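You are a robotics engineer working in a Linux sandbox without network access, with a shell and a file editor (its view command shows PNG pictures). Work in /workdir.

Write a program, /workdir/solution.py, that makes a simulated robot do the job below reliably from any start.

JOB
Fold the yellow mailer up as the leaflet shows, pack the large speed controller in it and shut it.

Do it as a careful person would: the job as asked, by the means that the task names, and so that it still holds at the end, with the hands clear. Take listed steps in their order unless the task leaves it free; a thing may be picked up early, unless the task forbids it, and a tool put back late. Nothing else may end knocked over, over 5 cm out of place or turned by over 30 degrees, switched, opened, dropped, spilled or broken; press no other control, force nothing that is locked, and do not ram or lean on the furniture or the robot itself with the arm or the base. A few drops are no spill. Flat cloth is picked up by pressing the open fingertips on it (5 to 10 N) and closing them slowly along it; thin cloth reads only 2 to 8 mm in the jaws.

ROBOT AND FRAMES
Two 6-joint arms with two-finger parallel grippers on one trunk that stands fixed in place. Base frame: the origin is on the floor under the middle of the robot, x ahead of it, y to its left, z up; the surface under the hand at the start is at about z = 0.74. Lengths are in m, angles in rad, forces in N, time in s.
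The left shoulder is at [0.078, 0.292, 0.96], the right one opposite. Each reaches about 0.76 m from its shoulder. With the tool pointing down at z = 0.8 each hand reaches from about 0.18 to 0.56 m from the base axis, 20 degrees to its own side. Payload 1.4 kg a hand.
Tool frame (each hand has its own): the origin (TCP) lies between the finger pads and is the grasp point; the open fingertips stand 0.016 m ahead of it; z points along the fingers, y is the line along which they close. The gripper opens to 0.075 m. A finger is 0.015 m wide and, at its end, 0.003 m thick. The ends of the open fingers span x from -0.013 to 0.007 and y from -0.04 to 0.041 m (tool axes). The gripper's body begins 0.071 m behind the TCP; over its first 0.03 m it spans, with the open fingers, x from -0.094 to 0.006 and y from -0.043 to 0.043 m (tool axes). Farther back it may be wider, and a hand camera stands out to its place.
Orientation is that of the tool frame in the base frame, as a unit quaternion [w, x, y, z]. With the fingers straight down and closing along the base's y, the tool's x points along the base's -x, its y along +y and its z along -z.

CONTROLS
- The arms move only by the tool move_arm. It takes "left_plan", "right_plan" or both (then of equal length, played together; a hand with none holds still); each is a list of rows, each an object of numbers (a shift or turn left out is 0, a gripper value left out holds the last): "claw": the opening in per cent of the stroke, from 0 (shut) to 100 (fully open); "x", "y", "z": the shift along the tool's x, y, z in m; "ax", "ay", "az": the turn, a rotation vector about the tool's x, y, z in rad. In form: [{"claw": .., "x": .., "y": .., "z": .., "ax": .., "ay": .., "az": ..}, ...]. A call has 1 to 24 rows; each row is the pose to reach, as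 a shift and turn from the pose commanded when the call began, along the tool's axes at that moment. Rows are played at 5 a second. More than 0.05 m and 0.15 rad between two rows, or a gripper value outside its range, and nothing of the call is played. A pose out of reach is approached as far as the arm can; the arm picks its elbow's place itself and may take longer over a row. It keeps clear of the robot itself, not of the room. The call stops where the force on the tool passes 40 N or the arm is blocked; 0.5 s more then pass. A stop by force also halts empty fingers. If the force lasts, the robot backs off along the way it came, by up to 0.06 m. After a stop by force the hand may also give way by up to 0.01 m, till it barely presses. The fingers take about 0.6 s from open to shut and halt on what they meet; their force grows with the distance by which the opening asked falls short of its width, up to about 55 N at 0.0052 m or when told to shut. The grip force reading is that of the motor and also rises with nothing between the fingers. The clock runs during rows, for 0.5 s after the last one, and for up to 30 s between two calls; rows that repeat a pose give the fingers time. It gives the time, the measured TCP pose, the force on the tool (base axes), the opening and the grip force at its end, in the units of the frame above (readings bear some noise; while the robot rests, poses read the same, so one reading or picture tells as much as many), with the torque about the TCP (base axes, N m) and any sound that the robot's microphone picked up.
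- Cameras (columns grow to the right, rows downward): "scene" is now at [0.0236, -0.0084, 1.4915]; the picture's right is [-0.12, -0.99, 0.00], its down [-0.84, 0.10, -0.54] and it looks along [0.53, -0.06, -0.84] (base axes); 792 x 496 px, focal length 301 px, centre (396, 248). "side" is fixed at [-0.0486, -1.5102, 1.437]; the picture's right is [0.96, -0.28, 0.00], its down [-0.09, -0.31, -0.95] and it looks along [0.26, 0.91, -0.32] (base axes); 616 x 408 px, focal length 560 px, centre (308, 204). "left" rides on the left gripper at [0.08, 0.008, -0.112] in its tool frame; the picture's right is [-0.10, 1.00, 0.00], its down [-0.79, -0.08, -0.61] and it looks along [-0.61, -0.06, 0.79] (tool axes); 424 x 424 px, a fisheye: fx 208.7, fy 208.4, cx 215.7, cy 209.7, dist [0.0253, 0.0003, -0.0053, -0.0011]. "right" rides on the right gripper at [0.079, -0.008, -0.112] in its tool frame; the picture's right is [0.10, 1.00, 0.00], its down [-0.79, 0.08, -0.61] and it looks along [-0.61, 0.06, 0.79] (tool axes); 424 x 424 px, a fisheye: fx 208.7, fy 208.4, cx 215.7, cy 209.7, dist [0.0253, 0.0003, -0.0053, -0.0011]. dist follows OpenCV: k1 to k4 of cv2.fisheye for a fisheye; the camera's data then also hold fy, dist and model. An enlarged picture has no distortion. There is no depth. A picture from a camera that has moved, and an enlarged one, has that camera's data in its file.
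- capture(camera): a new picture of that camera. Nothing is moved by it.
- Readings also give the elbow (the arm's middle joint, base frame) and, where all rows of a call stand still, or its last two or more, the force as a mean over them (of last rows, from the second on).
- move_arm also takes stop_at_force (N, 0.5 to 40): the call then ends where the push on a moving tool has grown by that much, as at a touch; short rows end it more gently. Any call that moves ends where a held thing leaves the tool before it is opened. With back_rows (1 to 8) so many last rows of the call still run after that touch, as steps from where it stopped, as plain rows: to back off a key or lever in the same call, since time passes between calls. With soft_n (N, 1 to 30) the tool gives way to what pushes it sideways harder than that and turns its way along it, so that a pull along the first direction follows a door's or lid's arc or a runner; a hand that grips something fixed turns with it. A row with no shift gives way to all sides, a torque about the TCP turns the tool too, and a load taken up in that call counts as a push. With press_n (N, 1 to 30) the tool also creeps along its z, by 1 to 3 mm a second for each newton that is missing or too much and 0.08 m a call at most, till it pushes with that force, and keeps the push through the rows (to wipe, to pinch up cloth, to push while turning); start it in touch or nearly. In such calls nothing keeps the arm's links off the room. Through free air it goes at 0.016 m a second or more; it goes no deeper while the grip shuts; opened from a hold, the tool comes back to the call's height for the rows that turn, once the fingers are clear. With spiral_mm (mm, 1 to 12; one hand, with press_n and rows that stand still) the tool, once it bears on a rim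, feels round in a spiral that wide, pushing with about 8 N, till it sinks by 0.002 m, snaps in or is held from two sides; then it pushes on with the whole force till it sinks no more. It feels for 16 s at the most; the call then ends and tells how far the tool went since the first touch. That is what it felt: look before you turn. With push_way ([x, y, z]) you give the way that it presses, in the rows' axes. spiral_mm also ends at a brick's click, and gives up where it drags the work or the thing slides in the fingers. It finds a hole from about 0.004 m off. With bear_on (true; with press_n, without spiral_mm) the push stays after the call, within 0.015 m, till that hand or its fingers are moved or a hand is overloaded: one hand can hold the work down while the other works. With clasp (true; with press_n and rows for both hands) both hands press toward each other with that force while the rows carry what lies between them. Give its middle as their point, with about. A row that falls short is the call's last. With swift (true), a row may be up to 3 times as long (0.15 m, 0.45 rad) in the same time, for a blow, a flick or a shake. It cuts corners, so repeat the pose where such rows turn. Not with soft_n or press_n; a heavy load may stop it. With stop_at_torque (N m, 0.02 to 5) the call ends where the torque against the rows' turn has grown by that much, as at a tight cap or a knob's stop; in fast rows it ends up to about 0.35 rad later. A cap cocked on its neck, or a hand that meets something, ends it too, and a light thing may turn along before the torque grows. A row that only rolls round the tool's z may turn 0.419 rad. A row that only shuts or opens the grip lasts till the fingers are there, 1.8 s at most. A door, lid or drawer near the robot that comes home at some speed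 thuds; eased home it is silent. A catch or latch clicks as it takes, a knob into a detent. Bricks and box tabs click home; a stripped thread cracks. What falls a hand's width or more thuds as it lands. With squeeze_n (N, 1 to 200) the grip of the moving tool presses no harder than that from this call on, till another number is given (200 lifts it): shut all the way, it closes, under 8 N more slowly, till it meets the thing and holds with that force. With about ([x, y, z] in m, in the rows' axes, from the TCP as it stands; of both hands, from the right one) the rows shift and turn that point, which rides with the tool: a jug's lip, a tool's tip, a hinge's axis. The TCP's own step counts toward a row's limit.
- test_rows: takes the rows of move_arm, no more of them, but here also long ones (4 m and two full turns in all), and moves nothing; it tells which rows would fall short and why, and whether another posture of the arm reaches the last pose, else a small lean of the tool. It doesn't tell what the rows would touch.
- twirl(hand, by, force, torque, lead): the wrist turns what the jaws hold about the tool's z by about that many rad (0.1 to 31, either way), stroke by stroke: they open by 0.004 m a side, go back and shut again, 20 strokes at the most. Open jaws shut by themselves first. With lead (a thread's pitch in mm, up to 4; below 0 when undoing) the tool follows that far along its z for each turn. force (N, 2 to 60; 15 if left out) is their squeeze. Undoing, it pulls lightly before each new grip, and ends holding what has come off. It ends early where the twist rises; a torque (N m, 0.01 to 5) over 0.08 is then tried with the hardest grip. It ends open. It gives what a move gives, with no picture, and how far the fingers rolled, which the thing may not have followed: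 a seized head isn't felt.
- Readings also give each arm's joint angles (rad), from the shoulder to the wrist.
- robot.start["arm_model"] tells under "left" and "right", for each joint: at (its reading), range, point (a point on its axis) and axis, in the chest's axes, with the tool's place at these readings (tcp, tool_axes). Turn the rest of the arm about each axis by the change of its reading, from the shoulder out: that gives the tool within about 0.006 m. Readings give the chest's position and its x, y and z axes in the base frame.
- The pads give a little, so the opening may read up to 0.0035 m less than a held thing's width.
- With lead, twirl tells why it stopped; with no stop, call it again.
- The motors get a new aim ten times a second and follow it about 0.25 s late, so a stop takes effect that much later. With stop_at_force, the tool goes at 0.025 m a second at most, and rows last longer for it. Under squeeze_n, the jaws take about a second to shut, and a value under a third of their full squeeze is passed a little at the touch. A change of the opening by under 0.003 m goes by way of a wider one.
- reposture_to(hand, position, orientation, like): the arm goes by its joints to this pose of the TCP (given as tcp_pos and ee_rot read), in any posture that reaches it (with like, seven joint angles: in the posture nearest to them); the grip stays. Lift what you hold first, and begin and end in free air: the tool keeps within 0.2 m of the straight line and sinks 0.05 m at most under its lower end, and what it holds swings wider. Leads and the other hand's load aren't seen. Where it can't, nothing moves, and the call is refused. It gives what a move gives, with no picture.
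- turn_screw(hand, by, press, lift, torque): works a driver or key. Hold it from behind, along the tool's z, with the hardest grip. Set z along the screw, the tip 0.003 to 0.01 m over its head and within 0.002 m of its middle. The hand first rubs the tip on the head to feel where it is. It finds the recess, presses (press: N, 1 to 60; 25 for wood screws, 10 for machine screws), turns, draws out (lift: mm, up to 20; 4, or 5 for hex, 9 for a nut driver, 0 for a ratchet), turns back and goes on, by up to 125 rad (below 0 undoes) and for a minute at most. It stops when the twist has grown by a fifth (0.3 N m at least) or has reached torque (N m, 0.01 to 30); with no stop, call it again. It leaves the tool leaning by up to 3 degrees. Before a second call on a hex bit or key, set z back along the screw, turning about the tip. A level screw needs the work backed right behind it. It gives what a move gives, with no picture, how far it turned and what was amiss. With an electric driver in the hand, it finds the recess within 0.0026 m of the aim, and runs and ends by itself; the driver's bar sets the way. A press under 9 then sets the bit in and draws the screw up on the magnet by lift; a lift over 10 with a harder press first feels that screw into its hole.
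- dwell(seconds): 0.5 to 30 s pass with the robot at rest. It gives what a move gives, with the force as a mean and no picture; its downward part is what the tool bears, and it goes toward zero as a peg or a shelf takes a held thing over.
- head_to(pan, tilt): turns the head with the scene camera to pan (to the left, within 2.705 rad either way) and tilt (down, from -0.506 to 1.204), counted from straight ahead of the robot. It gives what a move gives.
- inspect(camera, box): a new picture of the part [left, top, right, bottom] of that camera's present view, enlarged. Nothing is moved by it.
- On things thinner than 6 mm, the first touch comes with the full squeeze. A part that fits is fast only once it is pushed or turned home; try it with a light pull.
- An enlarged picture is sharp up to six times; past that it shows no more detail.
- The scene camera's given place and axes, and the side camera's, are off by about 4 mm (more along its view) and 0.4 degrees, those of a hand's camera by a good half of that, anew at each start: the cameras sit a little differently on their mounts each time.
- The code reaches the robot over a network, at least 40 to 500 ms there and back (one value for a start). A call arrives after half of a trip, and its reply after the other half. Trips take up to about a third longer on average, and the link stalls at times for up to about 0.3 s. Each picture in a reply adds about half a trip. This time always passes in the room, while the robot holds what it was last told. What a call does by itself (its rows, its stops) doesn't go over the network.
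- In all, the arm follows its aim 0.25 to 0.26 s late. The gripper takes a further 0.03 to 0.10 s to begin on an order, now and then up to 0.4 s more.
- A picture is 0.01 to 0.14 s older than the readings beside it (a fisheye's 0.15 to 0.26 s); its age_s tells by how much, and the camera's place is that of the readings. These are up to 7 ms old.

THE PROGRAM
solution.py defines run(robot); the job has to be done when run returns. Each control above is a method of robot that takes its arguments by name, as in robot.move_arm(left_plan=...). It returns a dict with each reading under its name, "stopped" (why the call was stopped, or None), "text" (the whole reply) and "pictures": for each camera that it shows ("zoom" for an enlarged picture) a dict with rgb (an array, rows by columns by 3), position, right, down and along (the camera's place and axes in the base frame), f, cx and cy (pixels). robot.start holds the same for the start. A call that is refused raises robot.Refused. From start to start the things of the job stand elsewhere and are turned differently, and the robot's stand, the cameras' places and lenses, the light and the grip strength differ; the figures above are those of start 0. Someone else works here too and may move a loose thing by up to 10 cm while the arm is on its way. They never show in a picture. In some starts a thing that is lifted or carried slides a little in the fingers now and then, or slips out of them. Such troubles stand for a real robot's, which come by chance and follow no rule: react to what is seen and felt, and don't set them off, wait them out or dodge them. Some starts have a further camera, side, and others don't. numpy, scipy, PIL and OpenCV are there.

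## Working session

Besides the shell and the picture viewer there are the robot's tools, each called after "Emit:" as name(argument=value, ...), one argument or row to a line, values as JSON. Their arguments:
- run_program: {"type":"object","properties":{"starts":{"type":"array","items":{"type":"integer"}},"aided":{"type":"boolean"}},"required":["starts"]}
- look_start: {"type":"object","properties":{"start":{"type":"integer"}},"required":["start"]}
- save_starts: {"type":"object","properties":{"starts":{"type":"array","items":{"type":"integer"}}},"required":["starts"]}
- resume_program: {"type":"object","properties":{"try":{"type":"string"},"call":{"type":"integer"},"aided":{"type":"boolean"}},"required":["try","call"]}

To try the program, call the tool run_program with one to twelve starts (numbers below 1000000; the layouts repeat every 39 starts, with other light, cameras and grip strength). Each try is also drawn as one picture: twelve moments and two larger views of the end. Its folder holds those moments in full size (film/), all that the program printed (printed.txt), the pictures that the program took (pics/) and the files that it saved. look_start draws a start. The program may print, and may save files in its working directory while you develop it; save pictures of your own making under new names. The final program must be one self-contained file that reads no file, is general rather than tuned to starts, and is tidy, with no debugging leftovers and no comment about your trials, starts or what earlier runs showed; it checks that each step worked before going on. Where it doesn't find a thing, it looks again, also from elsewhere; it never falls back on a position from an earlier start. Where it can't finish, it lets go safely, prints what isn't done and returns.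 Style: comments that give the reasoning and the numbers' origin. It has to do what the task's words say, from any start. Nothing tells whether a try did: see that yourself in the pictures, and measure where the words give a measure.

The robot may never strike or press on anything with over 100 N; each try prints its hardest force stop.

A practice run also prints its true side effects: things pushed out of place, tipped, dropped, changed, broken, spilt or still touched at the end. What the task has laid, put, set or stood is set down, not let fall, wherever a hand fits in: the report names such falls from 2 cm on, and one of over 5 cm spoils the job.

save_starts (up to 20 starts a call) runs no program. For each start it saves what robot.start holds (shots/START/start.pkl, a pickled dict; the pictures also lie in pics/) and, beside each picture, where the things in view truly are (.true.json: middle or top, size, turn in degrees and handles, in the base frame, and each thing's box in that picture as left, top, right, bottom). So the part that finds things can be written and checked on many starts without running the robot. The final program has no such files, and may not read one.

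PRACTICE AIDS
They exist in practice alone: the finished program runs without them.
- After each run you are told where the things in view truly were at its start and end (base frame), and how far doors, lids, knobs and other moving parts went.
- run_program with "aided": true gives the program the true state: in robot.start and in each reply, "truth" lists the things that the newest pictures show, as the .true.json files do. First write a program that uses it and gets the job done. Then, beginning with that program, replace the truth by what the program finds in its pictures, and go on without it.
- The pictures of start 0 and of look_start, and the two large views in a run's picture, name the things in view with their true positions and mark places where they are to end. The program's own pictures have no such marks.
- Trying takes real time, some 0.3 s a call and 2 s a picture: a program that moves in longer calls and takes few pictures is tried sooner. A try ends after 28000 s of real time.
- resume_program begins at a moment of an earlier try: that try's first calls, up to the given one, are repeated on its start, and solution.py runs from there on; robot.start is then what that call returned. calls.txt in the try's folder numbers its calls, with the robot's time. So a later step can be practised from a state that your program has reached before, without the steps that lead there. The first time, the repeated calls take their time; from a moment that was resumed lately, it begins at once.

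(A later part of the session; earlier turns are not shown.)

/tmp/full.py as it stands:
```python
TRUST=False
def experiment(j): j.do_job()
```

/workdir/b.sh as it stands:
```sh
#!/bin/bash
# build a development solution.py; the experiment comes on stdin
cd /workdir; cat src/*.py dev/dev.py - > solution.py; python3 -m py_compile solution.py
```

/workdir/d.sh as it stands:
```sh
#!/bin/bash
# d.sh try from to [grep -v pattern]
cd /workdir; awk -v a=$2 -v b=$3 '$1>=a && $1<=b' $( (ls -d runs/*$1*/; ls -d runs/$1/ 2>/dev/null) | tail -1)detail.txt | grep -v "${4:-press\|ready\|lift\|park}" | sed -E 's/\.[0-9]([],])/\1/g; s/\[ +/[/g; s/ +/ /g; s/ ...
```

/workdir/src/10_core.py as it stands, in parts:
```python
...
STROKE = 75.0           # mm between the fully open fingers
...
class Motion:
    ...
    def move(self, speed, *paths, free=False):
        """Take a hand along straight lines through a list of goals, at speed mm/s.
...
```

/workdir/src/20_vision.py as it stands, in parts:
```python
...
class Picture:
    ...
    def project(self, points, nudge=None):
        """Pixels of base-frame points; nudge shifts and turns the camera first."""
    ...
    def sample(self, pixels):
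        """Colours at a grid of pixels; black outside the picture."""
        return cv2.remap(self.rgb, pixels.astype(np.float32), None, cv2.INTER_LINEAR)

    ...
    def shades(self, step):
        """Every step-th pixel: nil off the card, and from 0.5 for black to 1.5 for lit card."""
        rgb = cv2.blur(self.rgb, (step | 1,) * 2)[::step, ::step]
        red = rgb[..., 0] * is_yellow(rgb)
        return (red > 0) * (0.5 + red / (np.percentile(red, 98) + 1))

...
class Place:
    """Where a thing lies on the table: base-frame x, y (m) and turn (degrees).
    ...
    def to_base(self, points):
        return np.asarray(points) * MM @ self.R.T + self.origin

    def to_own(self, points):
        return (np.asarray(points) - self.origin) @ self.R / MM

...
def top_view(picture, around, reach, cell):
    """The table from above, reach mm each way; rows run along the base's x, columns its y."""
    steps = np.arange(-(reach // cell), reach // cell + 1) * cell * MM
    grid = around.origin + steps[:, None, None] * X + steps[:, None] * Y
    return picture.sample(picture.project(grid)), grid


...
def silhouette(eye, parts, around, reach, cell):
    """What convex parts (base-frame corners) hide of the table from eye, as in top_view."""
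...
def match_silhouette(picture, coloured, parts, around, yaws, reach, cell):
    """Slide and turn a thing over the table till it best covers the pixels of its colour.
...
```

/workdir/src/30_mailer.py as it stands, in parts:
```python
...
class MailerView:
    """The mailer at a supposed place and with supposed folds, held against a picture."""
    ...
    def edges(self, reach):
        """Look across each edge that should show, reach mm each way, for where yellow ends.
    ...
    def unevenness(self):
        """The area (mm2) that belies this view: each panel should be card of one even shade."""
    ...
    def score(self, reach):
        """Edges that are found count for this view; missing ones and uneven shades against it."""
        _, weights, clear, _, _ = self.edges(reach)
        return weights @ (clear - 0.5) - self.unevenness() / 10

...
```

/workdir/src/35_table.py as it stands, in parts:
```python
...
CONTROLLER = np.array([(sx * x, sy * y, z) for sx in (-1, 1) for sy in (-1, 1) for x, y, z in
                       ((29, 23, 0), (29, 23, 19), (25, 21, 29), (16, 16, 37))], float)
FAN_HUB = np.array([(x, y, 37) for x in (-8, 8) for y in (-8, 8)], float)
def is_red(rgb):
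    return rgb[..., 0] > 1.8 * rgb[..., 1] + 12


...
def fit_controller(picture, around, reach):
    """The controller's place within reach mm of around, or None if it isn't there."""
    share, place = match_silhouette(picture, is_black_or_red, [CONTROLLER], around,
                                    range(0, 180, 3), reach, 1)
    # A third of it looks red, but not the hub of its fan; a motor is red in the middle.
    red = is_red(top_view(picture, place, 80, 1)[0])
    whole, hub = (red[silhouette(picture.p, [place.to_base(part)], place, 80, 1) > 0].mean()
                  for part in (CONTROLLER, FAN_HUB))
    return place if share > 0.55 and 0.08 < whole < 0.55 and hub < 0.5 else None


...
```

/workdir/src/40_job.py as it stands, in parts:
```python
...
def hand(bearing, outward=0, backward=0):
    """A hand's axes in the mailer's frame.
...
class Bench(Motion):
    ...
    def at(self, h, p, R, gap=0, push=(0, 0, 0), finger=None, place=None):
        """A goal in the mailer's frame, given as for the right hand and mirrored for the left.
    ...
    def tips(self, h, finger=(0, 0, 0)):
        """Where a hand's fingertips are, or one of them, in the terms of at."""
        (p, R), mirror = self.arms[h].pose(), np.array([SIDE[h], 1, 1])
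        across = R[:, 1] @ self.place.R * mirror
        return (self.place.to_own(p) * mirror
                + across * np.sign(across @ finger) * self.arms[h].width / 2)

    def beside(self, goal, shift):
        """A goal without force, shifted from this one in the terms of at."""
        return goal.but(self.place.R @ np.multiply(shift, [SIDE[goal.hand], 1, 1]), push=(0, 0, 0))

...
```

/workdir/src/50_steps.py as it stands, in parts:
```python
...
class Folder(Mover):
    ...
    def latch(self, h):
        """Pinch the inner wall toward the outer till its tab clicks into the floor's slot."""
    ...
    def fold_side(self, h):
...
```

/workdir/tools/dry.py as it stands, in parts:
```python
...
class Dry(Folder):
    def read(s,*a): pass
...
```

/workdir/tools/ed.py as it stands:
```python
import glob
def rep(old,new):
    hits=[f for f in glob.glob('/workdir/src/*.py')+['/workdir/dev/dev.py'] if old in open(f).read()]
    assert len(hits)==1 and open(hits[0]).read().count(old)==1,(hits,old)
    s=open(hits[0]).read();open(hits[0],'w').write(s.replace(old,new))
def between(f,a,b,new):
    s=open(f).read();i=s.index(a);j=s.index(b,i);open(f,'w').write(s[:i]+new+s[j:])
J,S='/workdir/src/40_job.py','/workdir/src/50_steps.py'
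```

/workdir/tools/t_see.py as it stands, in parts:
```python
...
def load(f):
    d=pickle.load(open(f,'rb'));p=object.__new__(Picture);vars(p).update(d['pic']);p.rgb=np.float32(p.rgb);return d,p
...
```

```bash
cd /workdir && mkdir -p old/src_101 && cp src/*.py old/src_101/ && PYTHONPATH=tools python3 - <<'EOF'
from ed import *
between(S,'    def latch(self, h):','    def fold_side(self, h):','''    def latch(self, h):
        """Lever the inner wall toward the outer till its tab clicks into the floor's slot."""
        def goal(z, gap, down=0, lean=-2):
            # The outer finger's face stays on the top of the wall, 38 mm above the tips.
            x = 85 + 38 * np.tan(np.radians(max(-2 - lean, 0)))
            return self.at(h, (x, -19, z), hand(270, lean, -20), gap, -down * Z, finger=X)
        self.move(30, [goal(24, 36, 2, 4), goal(16, 36, 1)])
        self.move(15, [goal(16, gap) for gap in (31, 26, 22, 18, 14)] + [goal(15, 14, 3)])
        # A tighter pinch would clamp the wall's top, which must turn for the tab to sink.
        # Leaning inward, the inner fingertip takes the tab slowly outward and drags it down.
        for lean in (-9, -12, -14, -16, -18):
            self.move(12, goal(15, 14, 5, lean))
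            if "click" in self.heard:
                break
        # A wall that has not latched springs open, and would cling between half-open fingers.
        gap, aside = (30, 0) if "click" in self.heard else (STROKE, 8)
        self.arms[h].goal = self.at(h, self.tips(h), hand(270, lean + 3, -20), 15)
        free = self.at(h, self.tips(h) + (aside - 4) * X, hand(270, -2, -20), gap)
        self.move(40, free)
        self.move(60, self.beside(free, 75 * Z))
        self.move(120, self.beside(free, (130, -20, 95)))

''')
EOF
sed -n '/def latch/,/def fold_side/p' src/50_steps.py | tail -4; grep -v "^  !!.*held" runs/101_start73/log.txt | cut -c1-200 | tail -16; ./d.sh 101_start73 183 200 xxx
```

```text
        self.move(60, self.beside(free, 75 * Z))
        self.move(120, self.beside(free, (130, -20, 95)))

    def fold_side(self, h):
154 see t344 0.374 0.063 -93.8 B=40 ERR[ 0.1 -0.2] 0.2 t0 
154 >> slide the mailer on
163 see t366 0.391 0.066 -90.8 B=37 rI=6 ERR[0.1 0.3] 0.2 t0 
163 >> pry up the front wall
175 see t394 0.396 0.065 -91.4 F=16 ERR[ 0.5 -0.1] -0.4 t0 
175 >> pry up the front wall
186 see t421 0.403 0.063 -91.9 F=26 ERR[-0.2  0.2] 0.1 t0 
186 >> pry up the front wall
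197 see t450 0.407 0.062 -92.6 F=60 ERR[0.1 0.4] 0.4 t0 
197 >> fold the front wall
214 see t493 0.407 0.062 -92.9 F=70 ERR[ 0.1 -0.4] 0.1 t0 rfe:2/-13 lfe:1/-13
214 >> fold the front wall
230 see t534 0.408 0.062 -93.0  ERR[-0.1  0. ] 0.0 t0 lfe:-0/-18 rfe:1/-18
230 >> fold the front wall
247 see t577 0.408 0.062 -93.1 lfe=-6 rfe=-6 ERR[-0.1  0.1] -0.1 t0 rfe:-6/-41 lfe:-6/-41
EXC [('experiment', 2177), ('do_job', 1994), ('raise_front', 2105), ('raise_front', 1535), ('ensure', 2141), ('ensure', 1146)] Failed('could not fold the front wall: it did not stay so')
183 lift101 lag[4 -2 1] L[-51,-68,39]f[-1,0,-2]w75 m[-2,-8,1] -1 t0 
184 pry464 lag[1 1 0] L[-54,-70,71]f[1,4,-1]w75 m[-2,-8,1] -1 t0 
185 park083 lag[1 -1 -1] m[-2,-8,1] -1 t0 
187 press092 lag[0 0 -1] L[-54,-68,54]f[-1,0,2]w75 m[-3,-15,1] 
188 press093 lag[1 0 1] L[-54,-68,10]f[0,0,2]w75 m[-3,-15,1] 
189 press095 lag[0 1 0] L[-54,-67,2]f[1,-1,20]w75 m[-3,-15,1] 
190 pry456 lag[1 1 0] L[-53,-63,2]f[-1,-4,21]w64 g9 m[-3,-15,1] F=28
192 pry459 lag[2 15 -12] L[-52,-41,6]f[-1,-2,18]w8 g3 m[-2,-11,1] F=115
193 pry460 lag[2 -5 0] L[-52,-69,23]f[1,2,14]w74 m[-2,-11,1] F=60
194 lift101 lag[3 0 0] L[-51,-64,37]f[0,-1,-2]w75 m[-2,-11,1] -1 t0 
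195 pry464 lag[1 1 0] L[-53,-67,82]f[3,5,0]w75 m[-2,-11,1] -1 t0 
196 park083 lag[1 0 1] m[-2,-11,1] -1 t0 
198 ready088 lag[0 0 0] lag[0 -1 0] L[-229,-29,119]f[0,0,2] R[229,-30,119]f[2,-2,0] m[-3,-15,1] 
199 press092 lag[1 0 0] R[50,21,51]f[2,-3,0] m[-3,-15,1] 
200 press093 lag[-1 -1 1] R[49,21,14]f[0,0,2] m[-3,-15,1] 
```

```bash
cd /workdir && sed -n '/^def edge_samples/,$p' src/30_mailer.py | cut -c1-110; ls tools
```

```text
def edge_samples():
    """Flat points every 4 mm round all panels: their panel, place, normal, and if cut."""
    samples = []
    for index, (*_, shape) in enumerate(PANELS.values()):
        corners = np.array([(x, y, CARD / 2) for x, y in shape])
        for a, b in zip(corners, np.roll(corners, -1, axis=0)):
            count, out = round(np.linalg.norm(b - a) / 4), np.cross(unit(b - a), Z)
            for p in a + np.outer(np.arange(count) + 0.5, b - a) / count:
                cut = cv2.pointPolygonTest(OUTLINE, tuple((p + 1.5 * out)[:2]), False) < 0
                samples.append((index, p, out, cut))
    return [np.array(column) for column in zip(*samples)]


PANEL_MAP = panel_map()
EDGE_PANEL, EDGE_POINTS, EDGE_NORMALS, EDGE_CUT = edge_samples()


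class MailerView:
    """The mailer at a supposed place and with supposed folds, held against a picture."""

    def __init__(self, picture, place, folds):
        self.picture, self.place, self.folds = picture, place, folds
        self.eye = place.to_own(picture.p)
        self.R, self.t = (np.array(part) for part in zip(*panel_frames(folds).values()))
        R = self.R[EDGE_PANEL]
        middle = np.einsum("nij,nj->ni", R, EDGE_POINTS) + self.t[EDGE_PANEL]
        self.out = np.einsum("nij,nj->ni", R, EDGE_NORMALS)
        self.along = np.cross(R[:, :, 2], self.out)
        self.sight = unit(self.eye - middle)
        self.facing = np.sum(R[:, :, 2] * self.sight, axis=1)
        # Edges lie on the face that shows; seen edge-on, on the inner one, with card beyond it.
        self.face = np.tanh(30 * (self.facing + 0.15))[:, None]
        self.points = middle + R[:, :, 2] * CARD / 2 * self.face
        self.pixels = self.project(self.points)
        self.scale = picture.focal[0] / np.linalg.norm(self.eye)    # pixels per mm

    def project(self, points):
        return self.picture.project(self.place.to_base(points))

    def card_before(self, points):
        """How far in front of each point its ray first meets card (-inf where it meets none)."""
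        flat = np.einsum("pji,npj->npi", self.R, points[:, None] - self.t)
        rays = np.einsum("pji,nj->npi", self.R, self.sight)
        ahead = (CARD / 2 - flat[..., 2]) / rays[..., 2]
        met = np.int32(np.clip(flat + rays * ahead[..., None] + 300.5, 0, 600))
        on_panel = PANEL_MAP[met[..., 0], met[..., 1]] == np.arange(len(PANELS))
        return np.where(on_panel, ahead, -np.inf).max(axis=1)

    def edges(self, reach):
        """Look across each edge that should show, reach mm each way, for where yellow ends.

        An edge shows against the background, or against other card if its dark cut side faces
        the camera.  Gives those samples, their weights, how clearly each was found (0 to 1),
        the pixels found and the directions looked along.
        """
        across = unit(np.cross(self.along, self.sight)) * np.sign(self.face)
        free = np.isinf(self.card_before(self.points + 4 * across))
        dark = EDGE_CUT & (np.sum(self.out * self.sight, axis=1) > 0.35)
        seen = np.flatnonzero((dark | free & (self.facing * self.face[:, 0] > 0.08))
                              & (self.card_before(self.points - 1.5 * across) < 1))
        weights = np.linalg.norm(np.cross(self.along, self.sight)[seen], axis=1)
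        pixels = self.pixels[seen]
        out = unit(self.project((self.points + across)[seen]) - pixels)
        steps = np.arange(-reach - 3, reach + 3.1, 0.25)
        grid = pixels[:, None] + self.scale * steps[:, None] * out[:, None]
        aside = self.scale * (out[:, ::-1] * [1, -1])[:, None]
        rgb = np.mean([self.picture.sample(grid + mm * aside) for mm in (-2, 0, 2)], axis=0)
        # Green less 1.25 times blue is about nil on the table and on anything dark.
        yellow = gaussian_filter1d(np.maximum(rgb[..., 1] - 1.25 * rgb[..., 2], 0), 2, axis=1)
        inside, outside = np.roll(yellow, 6, 1), np.roll(yellow, -6, 1)
        drop = np.roll(yellow, 1, 1) - np.roll(yellow, -1, 1)
        steepest = (drop >= np.roll(drop, 1, 1)) & (drop > np.roll(drop, -1, 1))
        clear = np.clip(2.5 * (inside - outside) / (inside + 8) - 0.4, 0, 1)
        clear *= steepest * np.roll(is_yellow(rgb), 7, 1) * (np.abs(steps) <= reach)
        best = (clear * (1 - 0.5 * np.abs(steps) / reach)).argmax(axis=1)
        rows = np.arange(len(seen))
        return seen, weights, clear[rows, best], grid[rows, best], out

    def unevenness(self):
        """The area (mm2) that belies this view: each panel should be card of one even shade."""
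        step = max(1, round(2 * self.scale))
        shades = self.picture.shades(step)
        rows, cols = np.ogrid[:shades.shape[0], :shades.shape[1]]
        across, down = ((step * index - centre) / focal for index, centre, focal
                        in zip((cols, rows), self.picture.centre, self.picture.focal))
        nearest, labels = np.zeros(shades.shape), np.zeros(shades.shape, int)
        for label, (corners, R) in enumerate(zip(panel_corners(self.folds), self.R), start=1):
            inside = cv2.fillPoly(np.zeros(shades.shape, np.uint8),
                                  [np.int32(self.project(corners) * 16 / step)], 1, shift=4)
            a, b, c = self.place.R @ R[:, 2] @ self.picture.R / ((corners[0] - self.eye) @ R[:, 2])
            nearness = inside * (a * across + b * down + c)     # one over the depth
            labels[nearness > nearest], nearest = label, np.maximum(nearest, nearness)
        means = (np.bincount(labels.ravel(), shades.ravel()) + 1) \
            / (np.bincount(labels.ravel(), shades.ravel() > 0) + 1)
        means[0] = 0
        odd = np.interp(np.abs(shades - means[labels]), (0.12, 0.45), (0, 1))    # shadows are less
        odd[(labels == 0) & (shades < 0.97)] = 0    # the card tints its own shadow yellow
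        return odd.sum() * (step / self.scale) ** 2

    def score(self, reach):
        """Edges that are found count for this view; missing ones and uneven shades against it."""
        _, weights, clear, _, _ = self.edges(reach)
        return weights @ (clear - 0.5) - self.unevenness() / 10

    def share_found(self):
        _, weights, clear, _, _ = self.edges(1.5)
        return np.average(clear > 0.3, weights=weights)

    def refined(self, doubts, reaches):
        """The view that fits the edges best, with each fold free by about doubts[name] degrees."""
        def view(x):
            changed = {name: self.folds[name] + by for name, by in zip(doubts, x[3:])}
            place = Place(*(self.place.origin[:2] + x[:2] * MM), self.place.yaw + x[2])
            return MailerView(self.picture, place, {**self.folds, **changed})
        x = np.zeros(3 + len(doubts))
        prior = np.diag(3.0 / np.r_[30, 30, 10, list(doubts.values())]) ** 2
        for reach in reaches:
            now = view(x)
            seen, weights, clear, pixels, out = now.edges(reach)
            miss = np.sum((pixels - now.pixels[seen]) * out, axis=1) / now.scale
            J = np.array([np.sum((view(x + step).pixels - now.pixels)[seen] * out, axis=1)
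                          for step in 0.1 * np.eye(len(x))]).T * 10 / now.scale
            step = np.zeros(len(x))
            for spread in reach * np.array([1, 0.5, 0.3, 0.2, 0.2]):    # drops stray edges
                W = weights * clear / (1 + ((miss - J @ step) / spread) ** 2) ** 2
                step = np.linalg.solve(J.T * W @ J + prior, J.T * W @ miss - prior @ x)
            x += step
        return view(x)

    def best_of(self, choices):
        """The best view among these choices of changed folds; a change needs evidence."""
        def merit(view):
            change = max(abs(view.folds[name] - angle) for name, angle in self.folds.items())
            return view.score(2.5) - min(change / 2, 20)
        views = [MailerView(self.picture, self.place, {**self.folds, **c}) for c in choices]
        return max([self] + views, key=merit)


def fit_mailer(picture, place, folds, doubts, choices):
    """Find the mailer near where it was, folded about as expected or as one of the choices."""
    _, found = match_silhouette(picture, is_yellow, panel_corners(folds), place,
                                place.yaw + np.arange(-24, 25, 3), 80, 3)
    views = [MailerView(picture, start, folds).refined(doubts, (12, 8, 5, 3))
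             for start in (place, found)]
    view = max(views, key=lambda view: view.score(1.5))
    for _ in range(2):
        for group in choices:
            view = view.best_of(group)
        view = view.refined(doubts, (5, 3, 2))
    return view
bw.py
cal6.py
cal6b.py
cal6c.py
dry.py
ed.py
env.py
geom.py
lib.py
load6.py
lt.py
montage.py
outline.py
plan.py
pre.py
reach.py
rect.py
show.py
spots.py
t_ctl.py
t_ctl2.py
t_see.py
t_table.py
tk.py
tk2.py
tops.py
```

```bash
cd /workdir && cat tools/t_see.py | cut -c1-200; ./d.sh 101_start73 201 247 "ready\|lift" | grep -o "^[0-9]* [a-z]*\|F=[0-9]*" | tr '\n' ' ' | sed 's/[0-9]* [a-z]* \([0-9]\)/\1/g' | cut -c1-500; cat > /tmp/m.py <<'EOF'
import sys,glob,pickle
exec(''.join(open(f).read() for f in sorted(glob.glob('src/*.py'))))
ims=[]
for f in ('runs/101_start73/see_0214.pkl','runs/101_start73/see_0247.pkl'):
    d=pickle.load(open(f,'rb'));p=object.__new__(Picture);vars(p).update(d['pic']);p.rgb=np.float32(p.rgb)
    pl=object.__new__(Place);vars(pl).update(d['place']);print(d['folds']['front'],d['truth'][1].get('F'))
    pl=Place(.4075,.062,-93)
    for e in (0,-13,-41):
        print(e,[(F,round(MailerView(p,pl,{**d['folds'],'front':F,'left front ear':e,'right front ear':e}).score(2.5))) for F in range(66,100,3)])
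    ims.append(cv2.resize(np.uint8(p.rgb),None,fx=420/p.rgb.shape[0],fy=420/p.rgb.shape[0]))
cv2.imwrite('/tmp/v.png',np.hstack(ims)[...,::-1])
EOF
python3 /tmp/m.py
```

```text
# t_see.py [-v] files... : rerun Bench.see on saved pictures; -v draws overlays to view/a.png
import sys,glob,pickle
from multiprocessing import Pool
exec(''.join(open(f).read() for f in sorted(glob.glob('/workdir/src/*.py'))))
LONG={'F':'front','B':'back','lid':'lid','flap':'flap',**{h[0]+b:h+' '+a for h in HANDS for a,b in{'outer':'O','top':'T','inner':'I','front ear':'fe','back ear':'be','wing':'w'}.items()}}
def load(f):
    d=pickle.load(open(f,'rb'));p=object.__new__(Picture);vars(p).update(d['pic']);p.rgb=np.float32(p.rgb);return d,p
def draw(p,place,folds):
    v=MailerView(p,place,folds);im=np.ascontiguousarray((255*(p.rgb[...,::-1]/255)**.7).astype('u1'));seen,w,clear,px,out=v.edges(1.5)
    for q,c in zip(v.pixels[seen],clear): cv2.circle(im,tuple(int(x) for x in np.round(q)),2,(0,160,0) if c>.3 else (0,0,255),-1)
    return im
def one(f):
    d,p=load(f);j=object.__new__(Bench);j.place=Place(d['place']['x'],d['place']['y'],d['place']['yaw']);j.folds=d['folds'];j.close_up=lambda *a:p;o='';j.park=lambda **k:(_ for _ in()).throw(Failed())
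    try: j.see(*d['choices'])
    except Failed: o='FAILED '
    T,A=d['truth'];m=T.get('yellow mailer');v=MailerView(p,j.place,j.folds)
    if m:
        tp=Place(*(m['centre'][:2]+d['offset']),m['yaw']);e=tp.to_own(j.place.origin)[:2];y=wrap(j.place.yaw-tp.yaw)
        if np.abs(e).max()>1.5 or abs(y)>1 or abs(m['tilt']-j.folds['floor'])>2.5: o+='%s %.1f t%.0f/%d '%(e.round(1),y,j.folds['floor'],m['tilt'])
    o+=' '.join('%s:%.0f/%.0f'%(k,j.folds[LONG[k]],x) for k,x in A.items() if abs(j.folds[LONG[k]]-x)>3.5)
    if V: o+=' '+' '.join('%s=%.0f'%(k,j.folds[n]) for k,n in LONG.items() if abs(j.folds[n])>3 and k not in A)
    if o or v.share_found()<.7: o='%s %.2f %s'%(f[f.index('runs/')+5:].replace('start','').replace('see_0','')[:-4],v.share_found(),o)
    return o,draw(p,j.place,j.folds) if V else 0
V='-v' in sys.argv
if __name__=='__main__':
    R=Pool().map(one,[a for a in sys.argv[1:] if a!='-v'])
    for o,_ in R:
        if o: print(o)
    print(len(R),'pictures')
    if V: cv2.imwrite('/workdir/view/a.png',np.hstack([cv2.resize(i,None,fx=520/i.shape[0],fy=520/i.shape[0],interpolation=cv2.INTER_AREA)[:520] for _,i in R]))
22204 fold F=138 205 crease F=142 206 crease F=145 207 crease F=146 209 crease F=98 210 fold F=87 222220 fold F=113 221 fold F=144 222 crease F=148 225 crease F=102 226 fold F=89 222236 fold F=117 237 fold F=144 238 crease F=150 239 crease F=159 242 crease F=108 243 fold F=95 
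88 None
0 [(66, -1041), (69, -1004), (72, -1002), (75, -1005), (78, -1038), (81, -1037), (84, -1041), (87, -1033), (90, -1037), (93, -1040), (96, -1042), (99, -1043)]
-13 [(66, -1067), (69, -1053), (72, -1053), (75, -1056), (78, -1082), (81, -1078), (84, -1064), (87, -1053), (90, -1057), (93, -1054), (96, -1054), (99, -1056)]
-41 [(66, -1085), (69, -1076), (72, -1092), (75, -1103), (78, -1126), (81, -1140), (84, -1137), (87, -1131), (90, -1138), (93, -1137), (96, -1137), (99, -1131)]
88 None
0 [(66, -1107), (69, -1088), (72, -1085), (75, -1085), (78, -1108), (81, -1106), (84, -1107), (87, -1106), (90, -1106), (93, -1103), (96, -1099), (99, -1103)]
-13 [(66, -1139), (69, -1124), (72, -1119), (75, -1119), (78, -1141), (81, -1137), (84, -1134), (87, -1132), (90, -1131), (93, -1125), (96, -1123), (99, -1129)]
-41 [(66, -1155), (69, -1142), (72, -1160), (75, -1171), (78, -1198), (81, -1206), (84, -1204), (87, -1193), (90, -1187), (93, -1163), (96, -1156), (99, -1163)]
```

View /tmp/v.png

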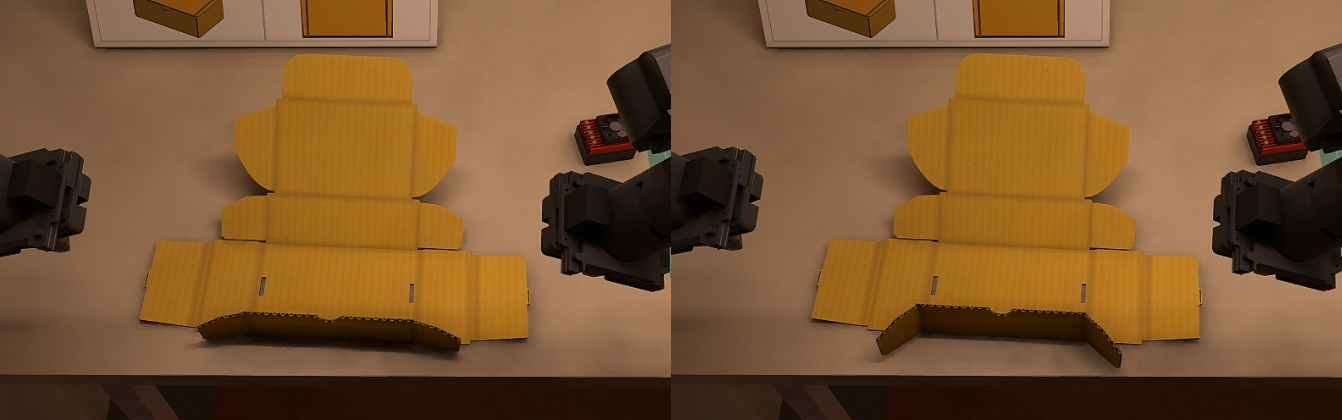

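```bash
cd /workdir && sed -n '/def shades/,/^$/p; /^def is_yellow/,/^$/p' src/20_vision.py; sed -n '/^class Picture/,/def project/p' src/20_vision.py | head -24; cat > /tmp/m.py <<'EOF'
import sys,glob,pickle
exec(''.join(open(f).read() for f in sorted(glob.glob('src/*.py'))))
ims=[]
for f in ('runs/101_start73/see_0214.pkl',):
    d=pickle.load(open(f,'rb'));p=object.__new__(Picture);vars(p).update(d['pic']);p.rgb=np.float32(p.rgb)
    pl=Place(.4075,.062,-93);fo={**d['folds'],'floor':0}
    v=MailerView(p,pl,{**fo,'front':87})
    for z in (5,15,25,35,45): print(z,p.sample(v.project(np.array([(x,-53.5,z) for x in range(-70,70,3)]))[None]).mean((0,1)).round(),end=' ')
    print('floor',p.sample(v.project(np.array([(x,0,1) for x in range(-70,70,3)]))[None]).mean((0,1)).round(),'shadow',p.sample(v.project(np.array([(x,-58,0) for x in range(-70,70,3)]))[None]).mean((0,1)).round())
    for F,e in ((70,0),(72,0),(87,-13)):
        v=MailerView(p,pl,{**fo,'front':F,'left front ear':e,'right front ear':e});_,w,c,_,_=v.edges(2.5);print(F,w@(c-.5),v.unevenness()/10)
    s=p.shades(1);a=v.project(np.array([(-140,40,0),(140,-90,0)])).astype(int)
    ims=[np.uint8(np.clip(x[a[0,1]:a[1,1],a[0,0]:a[1,0]],0,255)) for x in (p.rgb*2.5,np.dstack([s*170]*3))]
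cv2.imwrite('/tmp/v.png',np.hstack(ims)[...,::-1])
EOF
python3 /tmp/m.py
```

```text
    def shades(self, step):
        """Every step-th pixel: nil off the card, and from 0.5 for black to 1.5 for lit card."""
        rgb = cv2.blur(self.rgb, (step | 1,) * 2)[::step, ::step]
        red = rgb[..., 0] * is_yellow(rgb)
        return (red > 0) * (0.5 + red / (np.percentile(red, 98) + 1))

def is_yellow(rgb):
    """Card is far poorer in blue than the beige table, under any of the room's lights."""
    r, g, b = np.moveaxis(rgb, -1, 0)
    return (g - b > 0.33 * r) & (g > 0.55 * r) & (g < 1.02 * r) & (r > 35)

class Picture:
    """A picture with its camera: place p, axes R (columns right, down, along) and lens."""

    def __init__(self, data):
        self.rgb = np.asarray(data["rgb"], np.float32)
        self.p = np.array(data["position"], float)
        self.R = rot(rotvec(np.column_stack([data["right"], data["down"], data["along"]])))
        self.focal = np.array([data["f"], data.get("fy", data["f"])])
        self.centre = np.array([data["cx"], data["cy"]]) - 0.5     # pixel centres are whole
        self.dist = data["dist"] if data.get("model") == "fisheye" else None
        self.size = np.array(self.rgb.shape[1::-1])

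    def project(self, points, nudge=None):
5 [26. 11.  2.] 15 [40. 19.  1.] 25 [49. 25.  1.] 35 [60. 32.  2.] 45 [62. 34.  6.] floor [173. 114.  29.] shadow [25. 13.  5.]
70 107.68706123847429 1109.7699756384786
72 108.79293603272319 1109.0419942993094
87 69.6924512339754 1119.1629092919075
```

View /tmp/v.png

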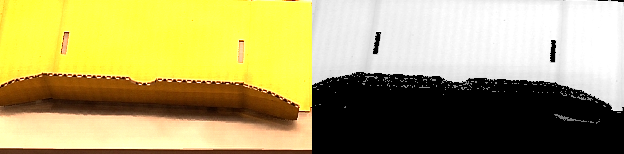

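```bash
cd /workdir && nproc && time python3 tools/t_see.py runs/101_start*/see_*.pkl > /tmp/a.txt; PYTHONPATH=tools python3 - <<'EOF'
from ed import *
rep('''    """Card is far poorer in blue than the beige table, under any of the room's lights."""
    r, g, b = np.moveaxis(rgb, -1, 0)
    return (g - b > 0.33 * r) & (g > 0.55 * r) & (g < 1.02 * r) & (r > 35)''','''    """Card is far poorer in blue than the beige table; in deep shade it turns brown."""
    r, g, b = np.moveaxis(rgb, -1, 0)
    return (g - b > 0.33 * r) & (g > 0.55 * r - 6) & (g < 1.02 * r) & (r > 28)''')
EOF
python3 tools/t_see.py runs/101_start*/see_*.pkl > /tmp/b.txt; wc -l /tmp/a.txt /tmp/b.txt; tail -1 /tmp/a.txt; diff <(cut -d' ' -f1,3- /tmp/a.txt) <(cut -d' ' -f1,3- /tmp/b.txt) | grep '^[<>]' | cut -c1-110 | head -40
```

```text
2
Still running in the background as job /tmp/bash_jobs.1000/0ed1e3d40a5c (pid 18204).
real	5m33.988s
user	9m52.973s
sys	0m1.573s
```

```bash
cat /tmp/bash_jobs.1000/0ed1e3d40a5c/stdout
```

```text
2
 140 /tmp/a.txt
 136 /tmp/b.txt
 276 total
319 pictures
< 101_61/473 [1.6 0.8] 0.3 t-0/0 lO:85/90 lfe:86/89 rfe:86/89 lbe:94/89
> 101_61/473 [1.5 0.8] 0.3 t-0/0 lO:85/90 lfe:86/89 rfe:86/89 lbe:94/89
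< 101_63/402 lT:83/70 rfe:84/89 lfe:84/90 lI:95/108
> 101_63/402 lT:86/70 rfe:84/89 lfe:84/90 lI:93/108
< 101_69/228 lI:3/6
< 101_69/542 [1.6 1.3] -0.1 t-0/0 lO:85/90 rfe:85/89 lbe:94/89
> 101_69/542 [1.6 1.3] -0.1 t-0/0 lO:85/90 rfe:85/89 lbe:95/89
< 101_73/214 rfe:2/-13 lfe:1/-13
< 101_73/230 lfe:-0/-18 rfe:1/-18
< 101_73/247 rfe:-6/-41 lfe:-6/-41
< 101_74/501 [2.2 1.3] 0.4 t-0/0 lO:85/90 rfe:84/89 lbe:93/89
> 101_74/501 [6.1 1.3] 0.5 t-0/0 lO:80/90 rO:95/90 rfe:84/89
< 101_76/515 rfe:85/89 lfe:84/89
> 101_76/515 lT:83/80 rfe:85/89 lfe:84/89
< 101_77/432 lT:84/70 lfe:85/90 lI:96/108
> 101_77/432 lT:83/70 lfe:85/90 lI:96/108
< 101_77/476 rw:105/93 lfe:85/89
> 101_77/476 rw:108/93 lfe:85/89
< 101_86/499 lT:83/75 lfe:86/89 lI:96/104 rfe:85/89
> 101_86/499 lT:84/75 lfe:86/89 lI:96/104 rfe:85/89
< 101_95/409 lT:86/72 lfe:84/89 lI:93/103
> 101_95/409 lT:84/72 lfe:84/89 lI:96/103
< 101_95/450 lI:70/64
> 101_95/450 lI:71/64
< 101_95/578 [1.8 0.7] -0.6 t-0/0 lO:85/90 lfe:84/89 rw:89/94
> 101_95/578 [1.8 0.6] -0.6 t-0/0 lO:85/90 lfe:84/89 rw:89/94
```

```bash
cd /workdir && grep "ctl\|TROUBLE" runs/101_start78/log.txt | cut -c1-110 | uniq -f1 | head -12; (timeout 400 python3 tools/dry.py 3 17 22 2>&1 | tail -5 | cut -c1-200); ./b.sh < /tmp/full.py
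```

```text
6 ctl 0.388 -0.144 12 ([0.391, -0.152, 0.758], 13.0, 0)
  TROUBLE ['set_aside'] Failed('the speed controller is no longer where it was')
33 ctl 0.311 -0.170 12 ([0.314, -0.177, 0.758], 14.0, 0)
49 ctl 0.503 -0.274 9 ([0.509, -0.281, 0.758], 11.0, 0)
  TROUBLE ['set_aside'] Failed('the speed controller is no longer where it was')
56 ctl 0.503 -0.274 9 ([0.509, -0.281, 0.758], 11.0, 0)
  TROUBLE ['set_aside'] Failed('the speed controller is no longer where it was')
63 ctl 0.503 -0.274 9 ([0.509, -0.281, 0.758], 11.0, 0)
  TROUBLE ['set_aside'] Failed('the speed controller is no longer where it was')
70 ctl 0.503 -0.274 9 ([0.509, -0.281, 0.758], 11.0, 0)
84 ctl 0.571 -0.096 9 ([0.575, -0.101, 0.758], 11.0, 0)
95 ctl 0.577 -0.099 9 ([0.575, -0.101, 0.758], 11.0, 0)
3 0.30,0.07 0.35,0.07 ctl(0.58,-0.25) s s s s s; 17 0.31,0.07 0.35,0.07 ctl(0.34,-0.16) ctl(0.58,-0.22) s s s s; 22 0.35,0.07 0.37,0.07 ctl(0.58,-0.10) s s s s s; 
lim:park1083 2 [(1, 3), (2, 17)]
lim:set_controller_down1291 1 [(1, 17)]
```

```bash
cd /workdir && ls runs/101_start78/hand_*; cat > /tmp/m.py <<'EOF'
import sys,glob,pickle
exec(''.join(open(f).read() for f in sorted(glob.glob('src/*.py'))))
ims=[];rows=[]
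for f in sorted(glob.glob('runs/101_start78/hand_*.pkl'))+sorted(glob.glob('runs/10[01]_start*/hand_*.pkl')+glob.glob('runs/098_start*/hand_*.pkl')):
    d=pickle.load(open(f,'rb'));p=object.__new__(Picture);vars(p).update(d['pic']);p.rgb=np.float32(p.rgb)
    pl=Place(d['place']['x'],d['place']['y'],d['place']['yaw'])
    if np.hypot(pl.x-d['box']['x'],pl.y-d['box']['y'])<.08: continue
    share, place = match_silhouette(p, is_black_or_red, [CONTROLLER], pl, range(0, 180, 3), 25, 1)
    red = is_red(top_view(p, place, 80, 1)[0])
    whole, hub = (red[silhouette(p.p, [place.to_base(part)], place, 80, 1) > 0].mean() for part in (CONTROLLER, FAN_HUB))
    if len(ims)<5: print(f[-8:],'%.2f %.2f %.2f'%(share,whole,hub),pl.to_own(place.origin).round());ims.append(cv2.resize(np.uint8(p.rgb),None,fx=.65,fy=.65))
    else: rows.append((share,whole,hub))
print(len(rows),np.percentile(rows,[0,5,15,50,95,100],axis=0).T.round(2))
cv2.imwrite('/tmp/v.png',np.hstack(ims)[...,::-1])
EOF
python3 /tmp/m.py
```

```text
runs/101_start78/hand_0026.pkl
runs/101_start78/hand_0035.pkl
runs/101_start78/hand_0051.pkl
runs/101_start78/hand_0058.pkl
runs/101_start78/hand_0065.pkl
runs/101_start78/hand_0072.pkl
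0026.pkl 0.15 0.06 0.00 [-29. -14.   0.]
0035.pkl 0.94 0.13 0.00 [ 3. -1.  0.]
0051.pkl 0.91 0.07 0.00 [-4. -4.  0.]
0058.pkl 0.91 0.06 0.00 [-5. -4.  0.]
0065.pkl 0.91 0.08 0.00 [-4. -4.  0.]
135 [[0.04 0.61 0.88 0.89 0.93 0.94]
 [0.   0.08 0.15 0.31 0.33 0.35]
 [0.   0.   0.   0.04 0.08 0.28]]
```

View /tmp/v.png

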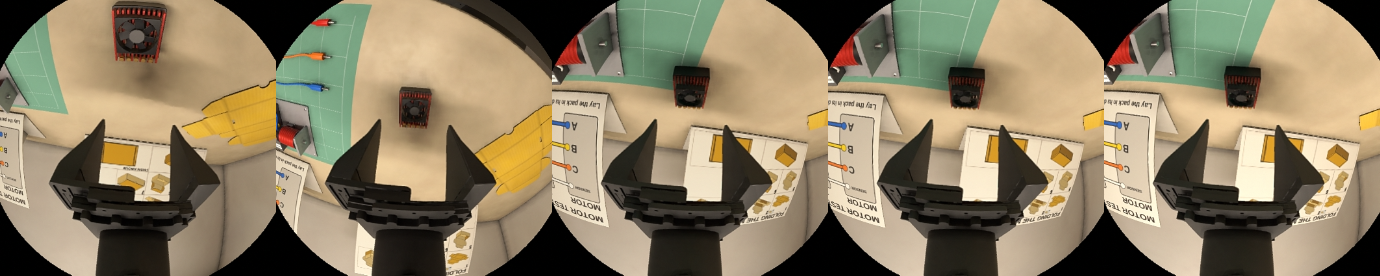

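```bash
cd /workdir && PYTHONPATH=tools python3 - <<'EOF'
from ed import *
rep('''    return place if share > 0.55 and 0.08 < whole < 0.55 and hub < 0.5 else None''','''    least = 0.08 if picture.dist is None else 0.02      # a hand's fisheye blurs the red fins
    return place if share > 0.55 and least < whole < 0.55 and hub < 0.5 else None''')
EOF
./b.sh < /tmp/full.py
```

```text
(no output)
```

Emit:
run_program(
  starts=[63,71,72,73,78,86,81,83,85,87,94,79],
  aided=true,
)

```text
start 63: the program ran to its end; ended at 602 s after 261 calls; force stops 1, the hardest at 40 N; side effects: none; picture: runs/106_start63/film.png
truly, at the start (base frame, m): yellow mailer middle [0.271, 0.124, 0.741], turned -72.0 degrees; large speed controller middle [0.337, -0.135, 0.758], turned -155.0 degrees; yellow mailer inside top [0.275, 0.125, 0.743], turned -72.0 degrees; yellow mailer right inner wall middle [0.324, -0.036, 0.741], turned to -0.0 degrees (shut 90.0, open 0.0); yellow mailer right wall top middle [0.315, -0.009, 0.741], turned to -0.0 degrees (shut 90.0, open 0.0); yellow mailer right outer wall middle [0.306, 0.019, 0.741], turned to -0.0 degrees (shut 90.0, open 0.0); yellow mailer right front ear middle [0.231, 0.003, 0.741], turned to -0.0 degrees (shut 90.0, open 0.0); yellow mailer right back ear middle [0.376, 0.051, 0.741], turned to 0.0 degrees (shut 90.0, open 0.0); yellow mailer left back ear middle [0.312, 0.245, 0.741], turned to 0.0 degrees (shut 90.0, open 0.0); yellow mailer left lid wing middle [0.39, 0.259, 0.741], turned to 0.0 degrees (shut 90.0, open 0.0); yellow mailer left outer wall middle [0.236, 0.228, 0.741], turned to -0.0 degrees (shut 90.0, open 0.0); yellow mailer back wall middle [0.345, 0.148, 0.741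], turned to -0.0 degrees (shut 90.0, open 0.0); yellow mailer left wall top middle [0.227, 0.257, 0.741], turned to -0.0 degrees (shut 90.0, open 0.0); yellow mailer lid middle [0.418, 0.172, 0.741], turned to -0.0 degrees (shut 90.0, open 0.0); yellow mailer left inner wall middle [0.218, 0.284, 0.741], turned to -0.0 degrees (shut 90.0, open 0.0); blue plug middle [0.322, -0.299, 0.746], turned 0.0 degrees
truly, at the end (base frame, m): yellow mailer middle [0.434, 0.048, 0.741], turned -93.0 degrees; large speed controller middle [0.584, -0.141, 0.758], turned -169.0 degrees; yellow mailer inside top [0.438, 0.048, 0.743], turned -93.0 degrees; yellow mailer right inner wall middle [0.426, -0.12, 0.745], turned to 7.4 degrees (shut 90.0, open 0.0); yellow mailer left inner wall middle [0.443, 0.217, 0.744], turned to 6.7 degrees (shut 90.0, open 0.0); yellow mailer right wall top middle [0.427, -0.091, 0.742], turned to -0.8 degrees (shut 90.0, open 0.0); blue plug middle [0.322, -0.299, 0.746], turned 0.0 degrees; yellow mailer right front ear middle [0.363, -0.051, 0.762], turned to 0.1 degrees (shut 90.0, open 0.0); yellow mailer left wall top middle [0.441, 0.188, 0.742], turned to -0.9 degrees (shut 90.0, open 0.0); yellow mailer left front ear middle [0.374, 0.154, 0.762], turned to 0.8 degrees (shut 90.0, open 0.0); yellow mailer right outer wall middle [0.429, -0.062, 0.742], turned to 0.5 degrees (shut 90.0, open 0.0); yellow mailer left outer wall middle [0.44, 0.158, 0.742], turned to 0.1 degrees (shut 90.0, open 0.0); orange plug middle [0.267, -0.299, 0.746], turned 0.0 degrees; yellow mailer right back ear middle [0.5, -0.057, 0.757], turned to 0.0 degrees (shut 90.0, open 0.0); yellow mailer left back ear middle [0.51, 0.147, 0.757], turned to 1.6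 degrees (shut 90.0, open 0.0); yellow mailer right lid wing middle [0.564, -0.049, 0.804], turned to 0.0 degrees (shut 90.0, open 0.0)
truly, parts that move: yellow mailer right inner wall turns from 90 (shut) to 0 (open) degrees: -0 at the start, -0 to 23 on the way, 7.4 at the end; yellow mailer right wall top turns from 90 (shut) to 0 (open) degrees: -0 at the start, -3.1 to 12.4 on the way, -0.8 at the end; yellow mailer right outer wall turns from 90 (shut) to 0 (open) degrees: -0 at the start, -1.4 to 0.5 on the way, 0.5 at the end; yellow mailer right front ear turns from 90 (shut) to 0 (open) degrees: -0 at the start, -0 to 0.1 on the way, 0.1 at the end; yellow mailer right back ear turns from 90 (shut) to 0 (open) degrees: 0 at the start, 0 to 0 on the way, 0 at the end; yellow mailer left back ear turns from 90 (shut) to 0 (open) degrees: 0 at the start, 0 to 16.8 on the way, 1.6 at the end; yellow mailer left lid wing turns from 90 (shut) to 0 (open) degrees: 0 at the start, 0 to 0.1 on the way, 0 at the end; yellow mailer left outer wall turns from 90 (shut) to 0 (open) degrees: -0 at the start, -1.3 to 1 on the way, 0.1 at the end

start 71: the program ran to its end; ended at 1229 s after 464 calls; force stops 0; side effects: none; picture: runs/106_start71/film.png
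truly, at the start (base frame, m): yellow mailer middle [0.429, 0.141, 0.741], turned -111.0 degrees; large speed controller middle [0.545, -0.133, 0.758], turned -125.0 degrees; yellow mailer inside top [0.433, 0.14, 0.743], turned -111.0 degrees; red lead middle [0.315, -0.465, 0.743]; yellow mailer front wall middle [0.357, 0.169, 0.741], turned to 0.0 degrees (shut 90.0, open 0.0); red plug middle [0.312, -0.351, 0.746], turned 0.0 degrees; yellow mailer left front ear middle [0.395, 0.264, 0.741], turned to -0.0 degrees (shut 90.0, open 0.0); orange lead middle [0.37, -0.465, 0.743]; orange plug middle [0.367, -0.349, 0.746], turned 0.0 degrees; blue lead middle [0.425, -0.465, 0.743]; red plug middle [0.312, -0.579, 0.746], turned 180.0 degrees; yellow mailer left outer wall middle [0.469, 0.244, 0.741], turned to -0.0 degrees (shut 90.0, open 0.0); blue plug middle [0.422, -0.349, 0.746], turned 0.0 degrees; yellow mailer left wall top middle [0.48, 0.272, 0.741], turned to -0.0 degrees (shut 90.0, open 0.0); yellow mailer right front ear middle [0.321, 0.074, 0.741], turned to 0.0 degrees (shut 90.0, open 0.0); orange plug middle [0.367, -0.581, 0.746], turned 180.0 degrees
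truly, at the end (base frame, m): yellow mailer middle [0.394, 0.07, 0.741], turned -83.0 degrees; large speed controller middle [0.404, 0.07, 0.761], turned -172.0 degrees; yellow mailer inside top [0.398, 0.071, 0.743], turned -83.0 degrees; red plug middle [0.312, -0.351, 0.746], turned 0.0 degrees; orange plug middle [0.367, -0.349, 0.746], turned 0.0 degrees; red lead middle [0.315, -0.465, 0.743]; orange lead middle [0.37, -0.465, 0.743]; blue plug middle [0.422, -0.349, 0.746], turned 0.0 degrees; blue lead middle [0.425, -0.465, 0.743]; red plug middle [0.312, -0.579, 0.746], turned 180.0 degrees; yellow mailer left wall top middle [0.385, 0.15, 0.795], turned to 85.4 degrees (shut 90.0, open 0.0); orange plug middle [0.367, -0.581, 0.746], turned 180.0 degrees; yellow mailer left front ear middle [0.353, 0.146, 0.769], turned to 89.4 degrees (shut 90.0, open 0.0); yellow mailer left outer wall middle [0.385, 0.153, 0.768], turned to 89.5 degrees (shut 90.0, open 0.0); yellow mailer left inner wall middle [0.385, 0.146, 0.769], turned to 93.8 degrees (shut 90.0, open 0.0); yellow mailer left lid wing middle [0.387, 0.14, 0.773], turned to 94.7 degrees (shut 90.0, open 0.0)
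truly, parts that move: yellow mailer front wall turns from 90 (shut) to 0 (open) degrees: 0 at the start, 0 to 145.6 on the way, 84.3 at the end; yellow mailer left front ear turns from 90 (shut) to 0 (open) degrees: -0 at the start, -26.1 to 151.7 on the way, 89.4 at the end; yellow mailer left outer wall turns from 90 (shut) to 0 (open) degrees: -0 at the start, -1.3 to 90.5 on the way, 89.5 at the end; yellow mailer left wall top turns from 90 (shut) to 0 (open) degrees: -0 at the start, -2.9 to 99 on the way, 85.4 at the end; yellow mailer right front ear turns from 90 (shut) to 0 (open) degrees: 0 at the start, -26.1 to 151.6 on the way, 89.4 at the end; yellow mailer left inner wall turns from 90 (shut) to 0 (open) degrees: -0 at the start, -0 to 108.2 on the way, 93.8 at the end; yellow mailer back wall turns from 90 (shut) to 0 (open) degrees: 0 at the start, 0 to 146 on the way, 91.4 at the end; yellow mailer left back ear turns from 90 (shut) to 0 (open) degrees: 0 at the start, -22.5 to 154.5 on the way, 89.4 at the end

start 72: the program ran to its end; ended at 1171 s after 486 calls; force stops 0; side effects: none; picture: runs/106_start72/film.png
truly, at the start (base frame, m): yellow mailer middle [0.408, -0.014, 0.741], turned -22.0 degrees; large speed controller middle [0.487, -0.231, 0.758], turned 156.0 degrees; yellow mailer inside top [0.41, -0.01, 0.743], turned -22.0 degrees; red plug middle [0.262, -0.529, 0.746], turned 180.0 degrees; orange plug middle [0.317, -0.531, 0.746], turned 180.0 degrees; blue plug middle [0.372, -0.531, 0.746], turned 180.0 degrees; red lead middle [0.265, -0.415, 0.743]; yellow mailer left inner wall middle [0.252, 0.049, 0.741], turned to -0.0 degrees (shut 90.0, open 0.0); orange lead middle [0.32,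 -0.415, 0.743]; yellow mailer left wall top middle [0.279, 0.038, 0.741], turned to -0.0 degrees (shut 90.0, open 0.0); yellow mailer left outer wall middle [0.306, 0.027, 0.741], turned to -0.0 degrees (shut 90.0, open 0.0); yellow mailer left back ear middle [0.342, 0.095, 0.741], turned to 0.0 degrees (shut 90.0, open 0.0); blue lead middle [0.375, -0.415, 0.743]; yellow mailer left front ear middle [0.285, -0.047, 0.741], turned to -0.0 degrees (shut 90.0, open 0.0); yellow mailer left lid wing middle [0.381, 0.164, 0.741], turned to 0.0 degrees (shut 90.0, open 0.0); yellow mailer back wall middle [0.437, 0.059, 0.741], turned to -0.0 degrees (shut 90.0, open 0.0)
truly, at the end (base frame, m): yellow mailer middle [0.408, 0.06, 0.741], turned -82.0 degrees; large speed controller middle [0.419, 0.053, 0.761], turned -167.0 degrees; yellow mailer inside top [0.412, 0.061, 0.743], turned -82.0 degrees; red lead middle [0.265, -0.415, 0.743]; orange lead middle [0.32, -0.415, 0.743]; red plug middle [0.262, -0.301, 0.746], turned 0.0 degrees; orange plug middle [0.317, -0.299, 0.746], turned 0.0 degrees; blue lead middle [0.375, -0.415, 0.743]; blue plug middle [0.372, -0.299, 0.746], turned 0.0 degrees; red plug middle [0.262, -0.529, 0.746], turned 180.0 degrees; orange plug middle [0.317, -0.531, 0.746], turned 180.0 degrees; blue plug middle [0.372, -0.531, 0.746], turned 180.0 degrees; yellow mailer left wall top middle [0.396, 0.14, 0.795], turned to 85.6 degrees (shut 90.0, open 0.0); yellow mailer left front ear middle [0.367, 0.135, 0.767], turned to 89.4 degrees (shut 90.0, open 0.0); yellow mailer left outer wall middle [0.396, 0.143, 0.768], turned to 89.5 degrees (shut 90.0, open 0.0); yellow mailer left inner wall middle [0.397, 0.136, 0.769], turned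 to 93.5 degrees (shut 90.0, open 0.0)
truly, parts that move: yellow mailer left inner wall turns from 90 (shut) to 0 (open) degrees: -0 at the start, -0 to 105.2 on the way, 93.5 at the end; yellow mailer left wall top turns from 90 (shut) to 0 (open) degrees: -0 at the start, -3.3 to 98.7 on the way, 85.6 at the end; yellow mailer left outer wall turns from 90 (shut) to 0 (open) degrees: -0 at the start, -1.6 to 90.3 on the way, 89.5 at the end; yellow mailer left back ear turns from 90 (shut) to 0 (open) degrees: 0 at the start, -28 to 154.5 on the way, 89.4 at the end; yellow mailer left front ear turns from 90 (shut) to 0 (open) degrees: -0 at the start, -15.9 to 148.1 on the way, 89.4 at the end; yellow mailer left lid wing turns from 90 (shut) to 0 (open) degrees: 0 at the start, 0 to 160.2 on the way, 94.7 at the end; yellow mailer back wall turns from 90 (shut) to 0 (open) degrees: -0 at the start, -0 to 148.4 on the way, 91.4 at the end; yellow mailer tuck flap turns from 90 (shut) to 0 (open) degrees: -0 at the start, -4.3 to 116.4 on the way, 88.3 at the end

start 73: the program ran to its end; ended at 1209 s after 469 calls; force stops 0; side effects: none; picture: runs/106_start73/film.png
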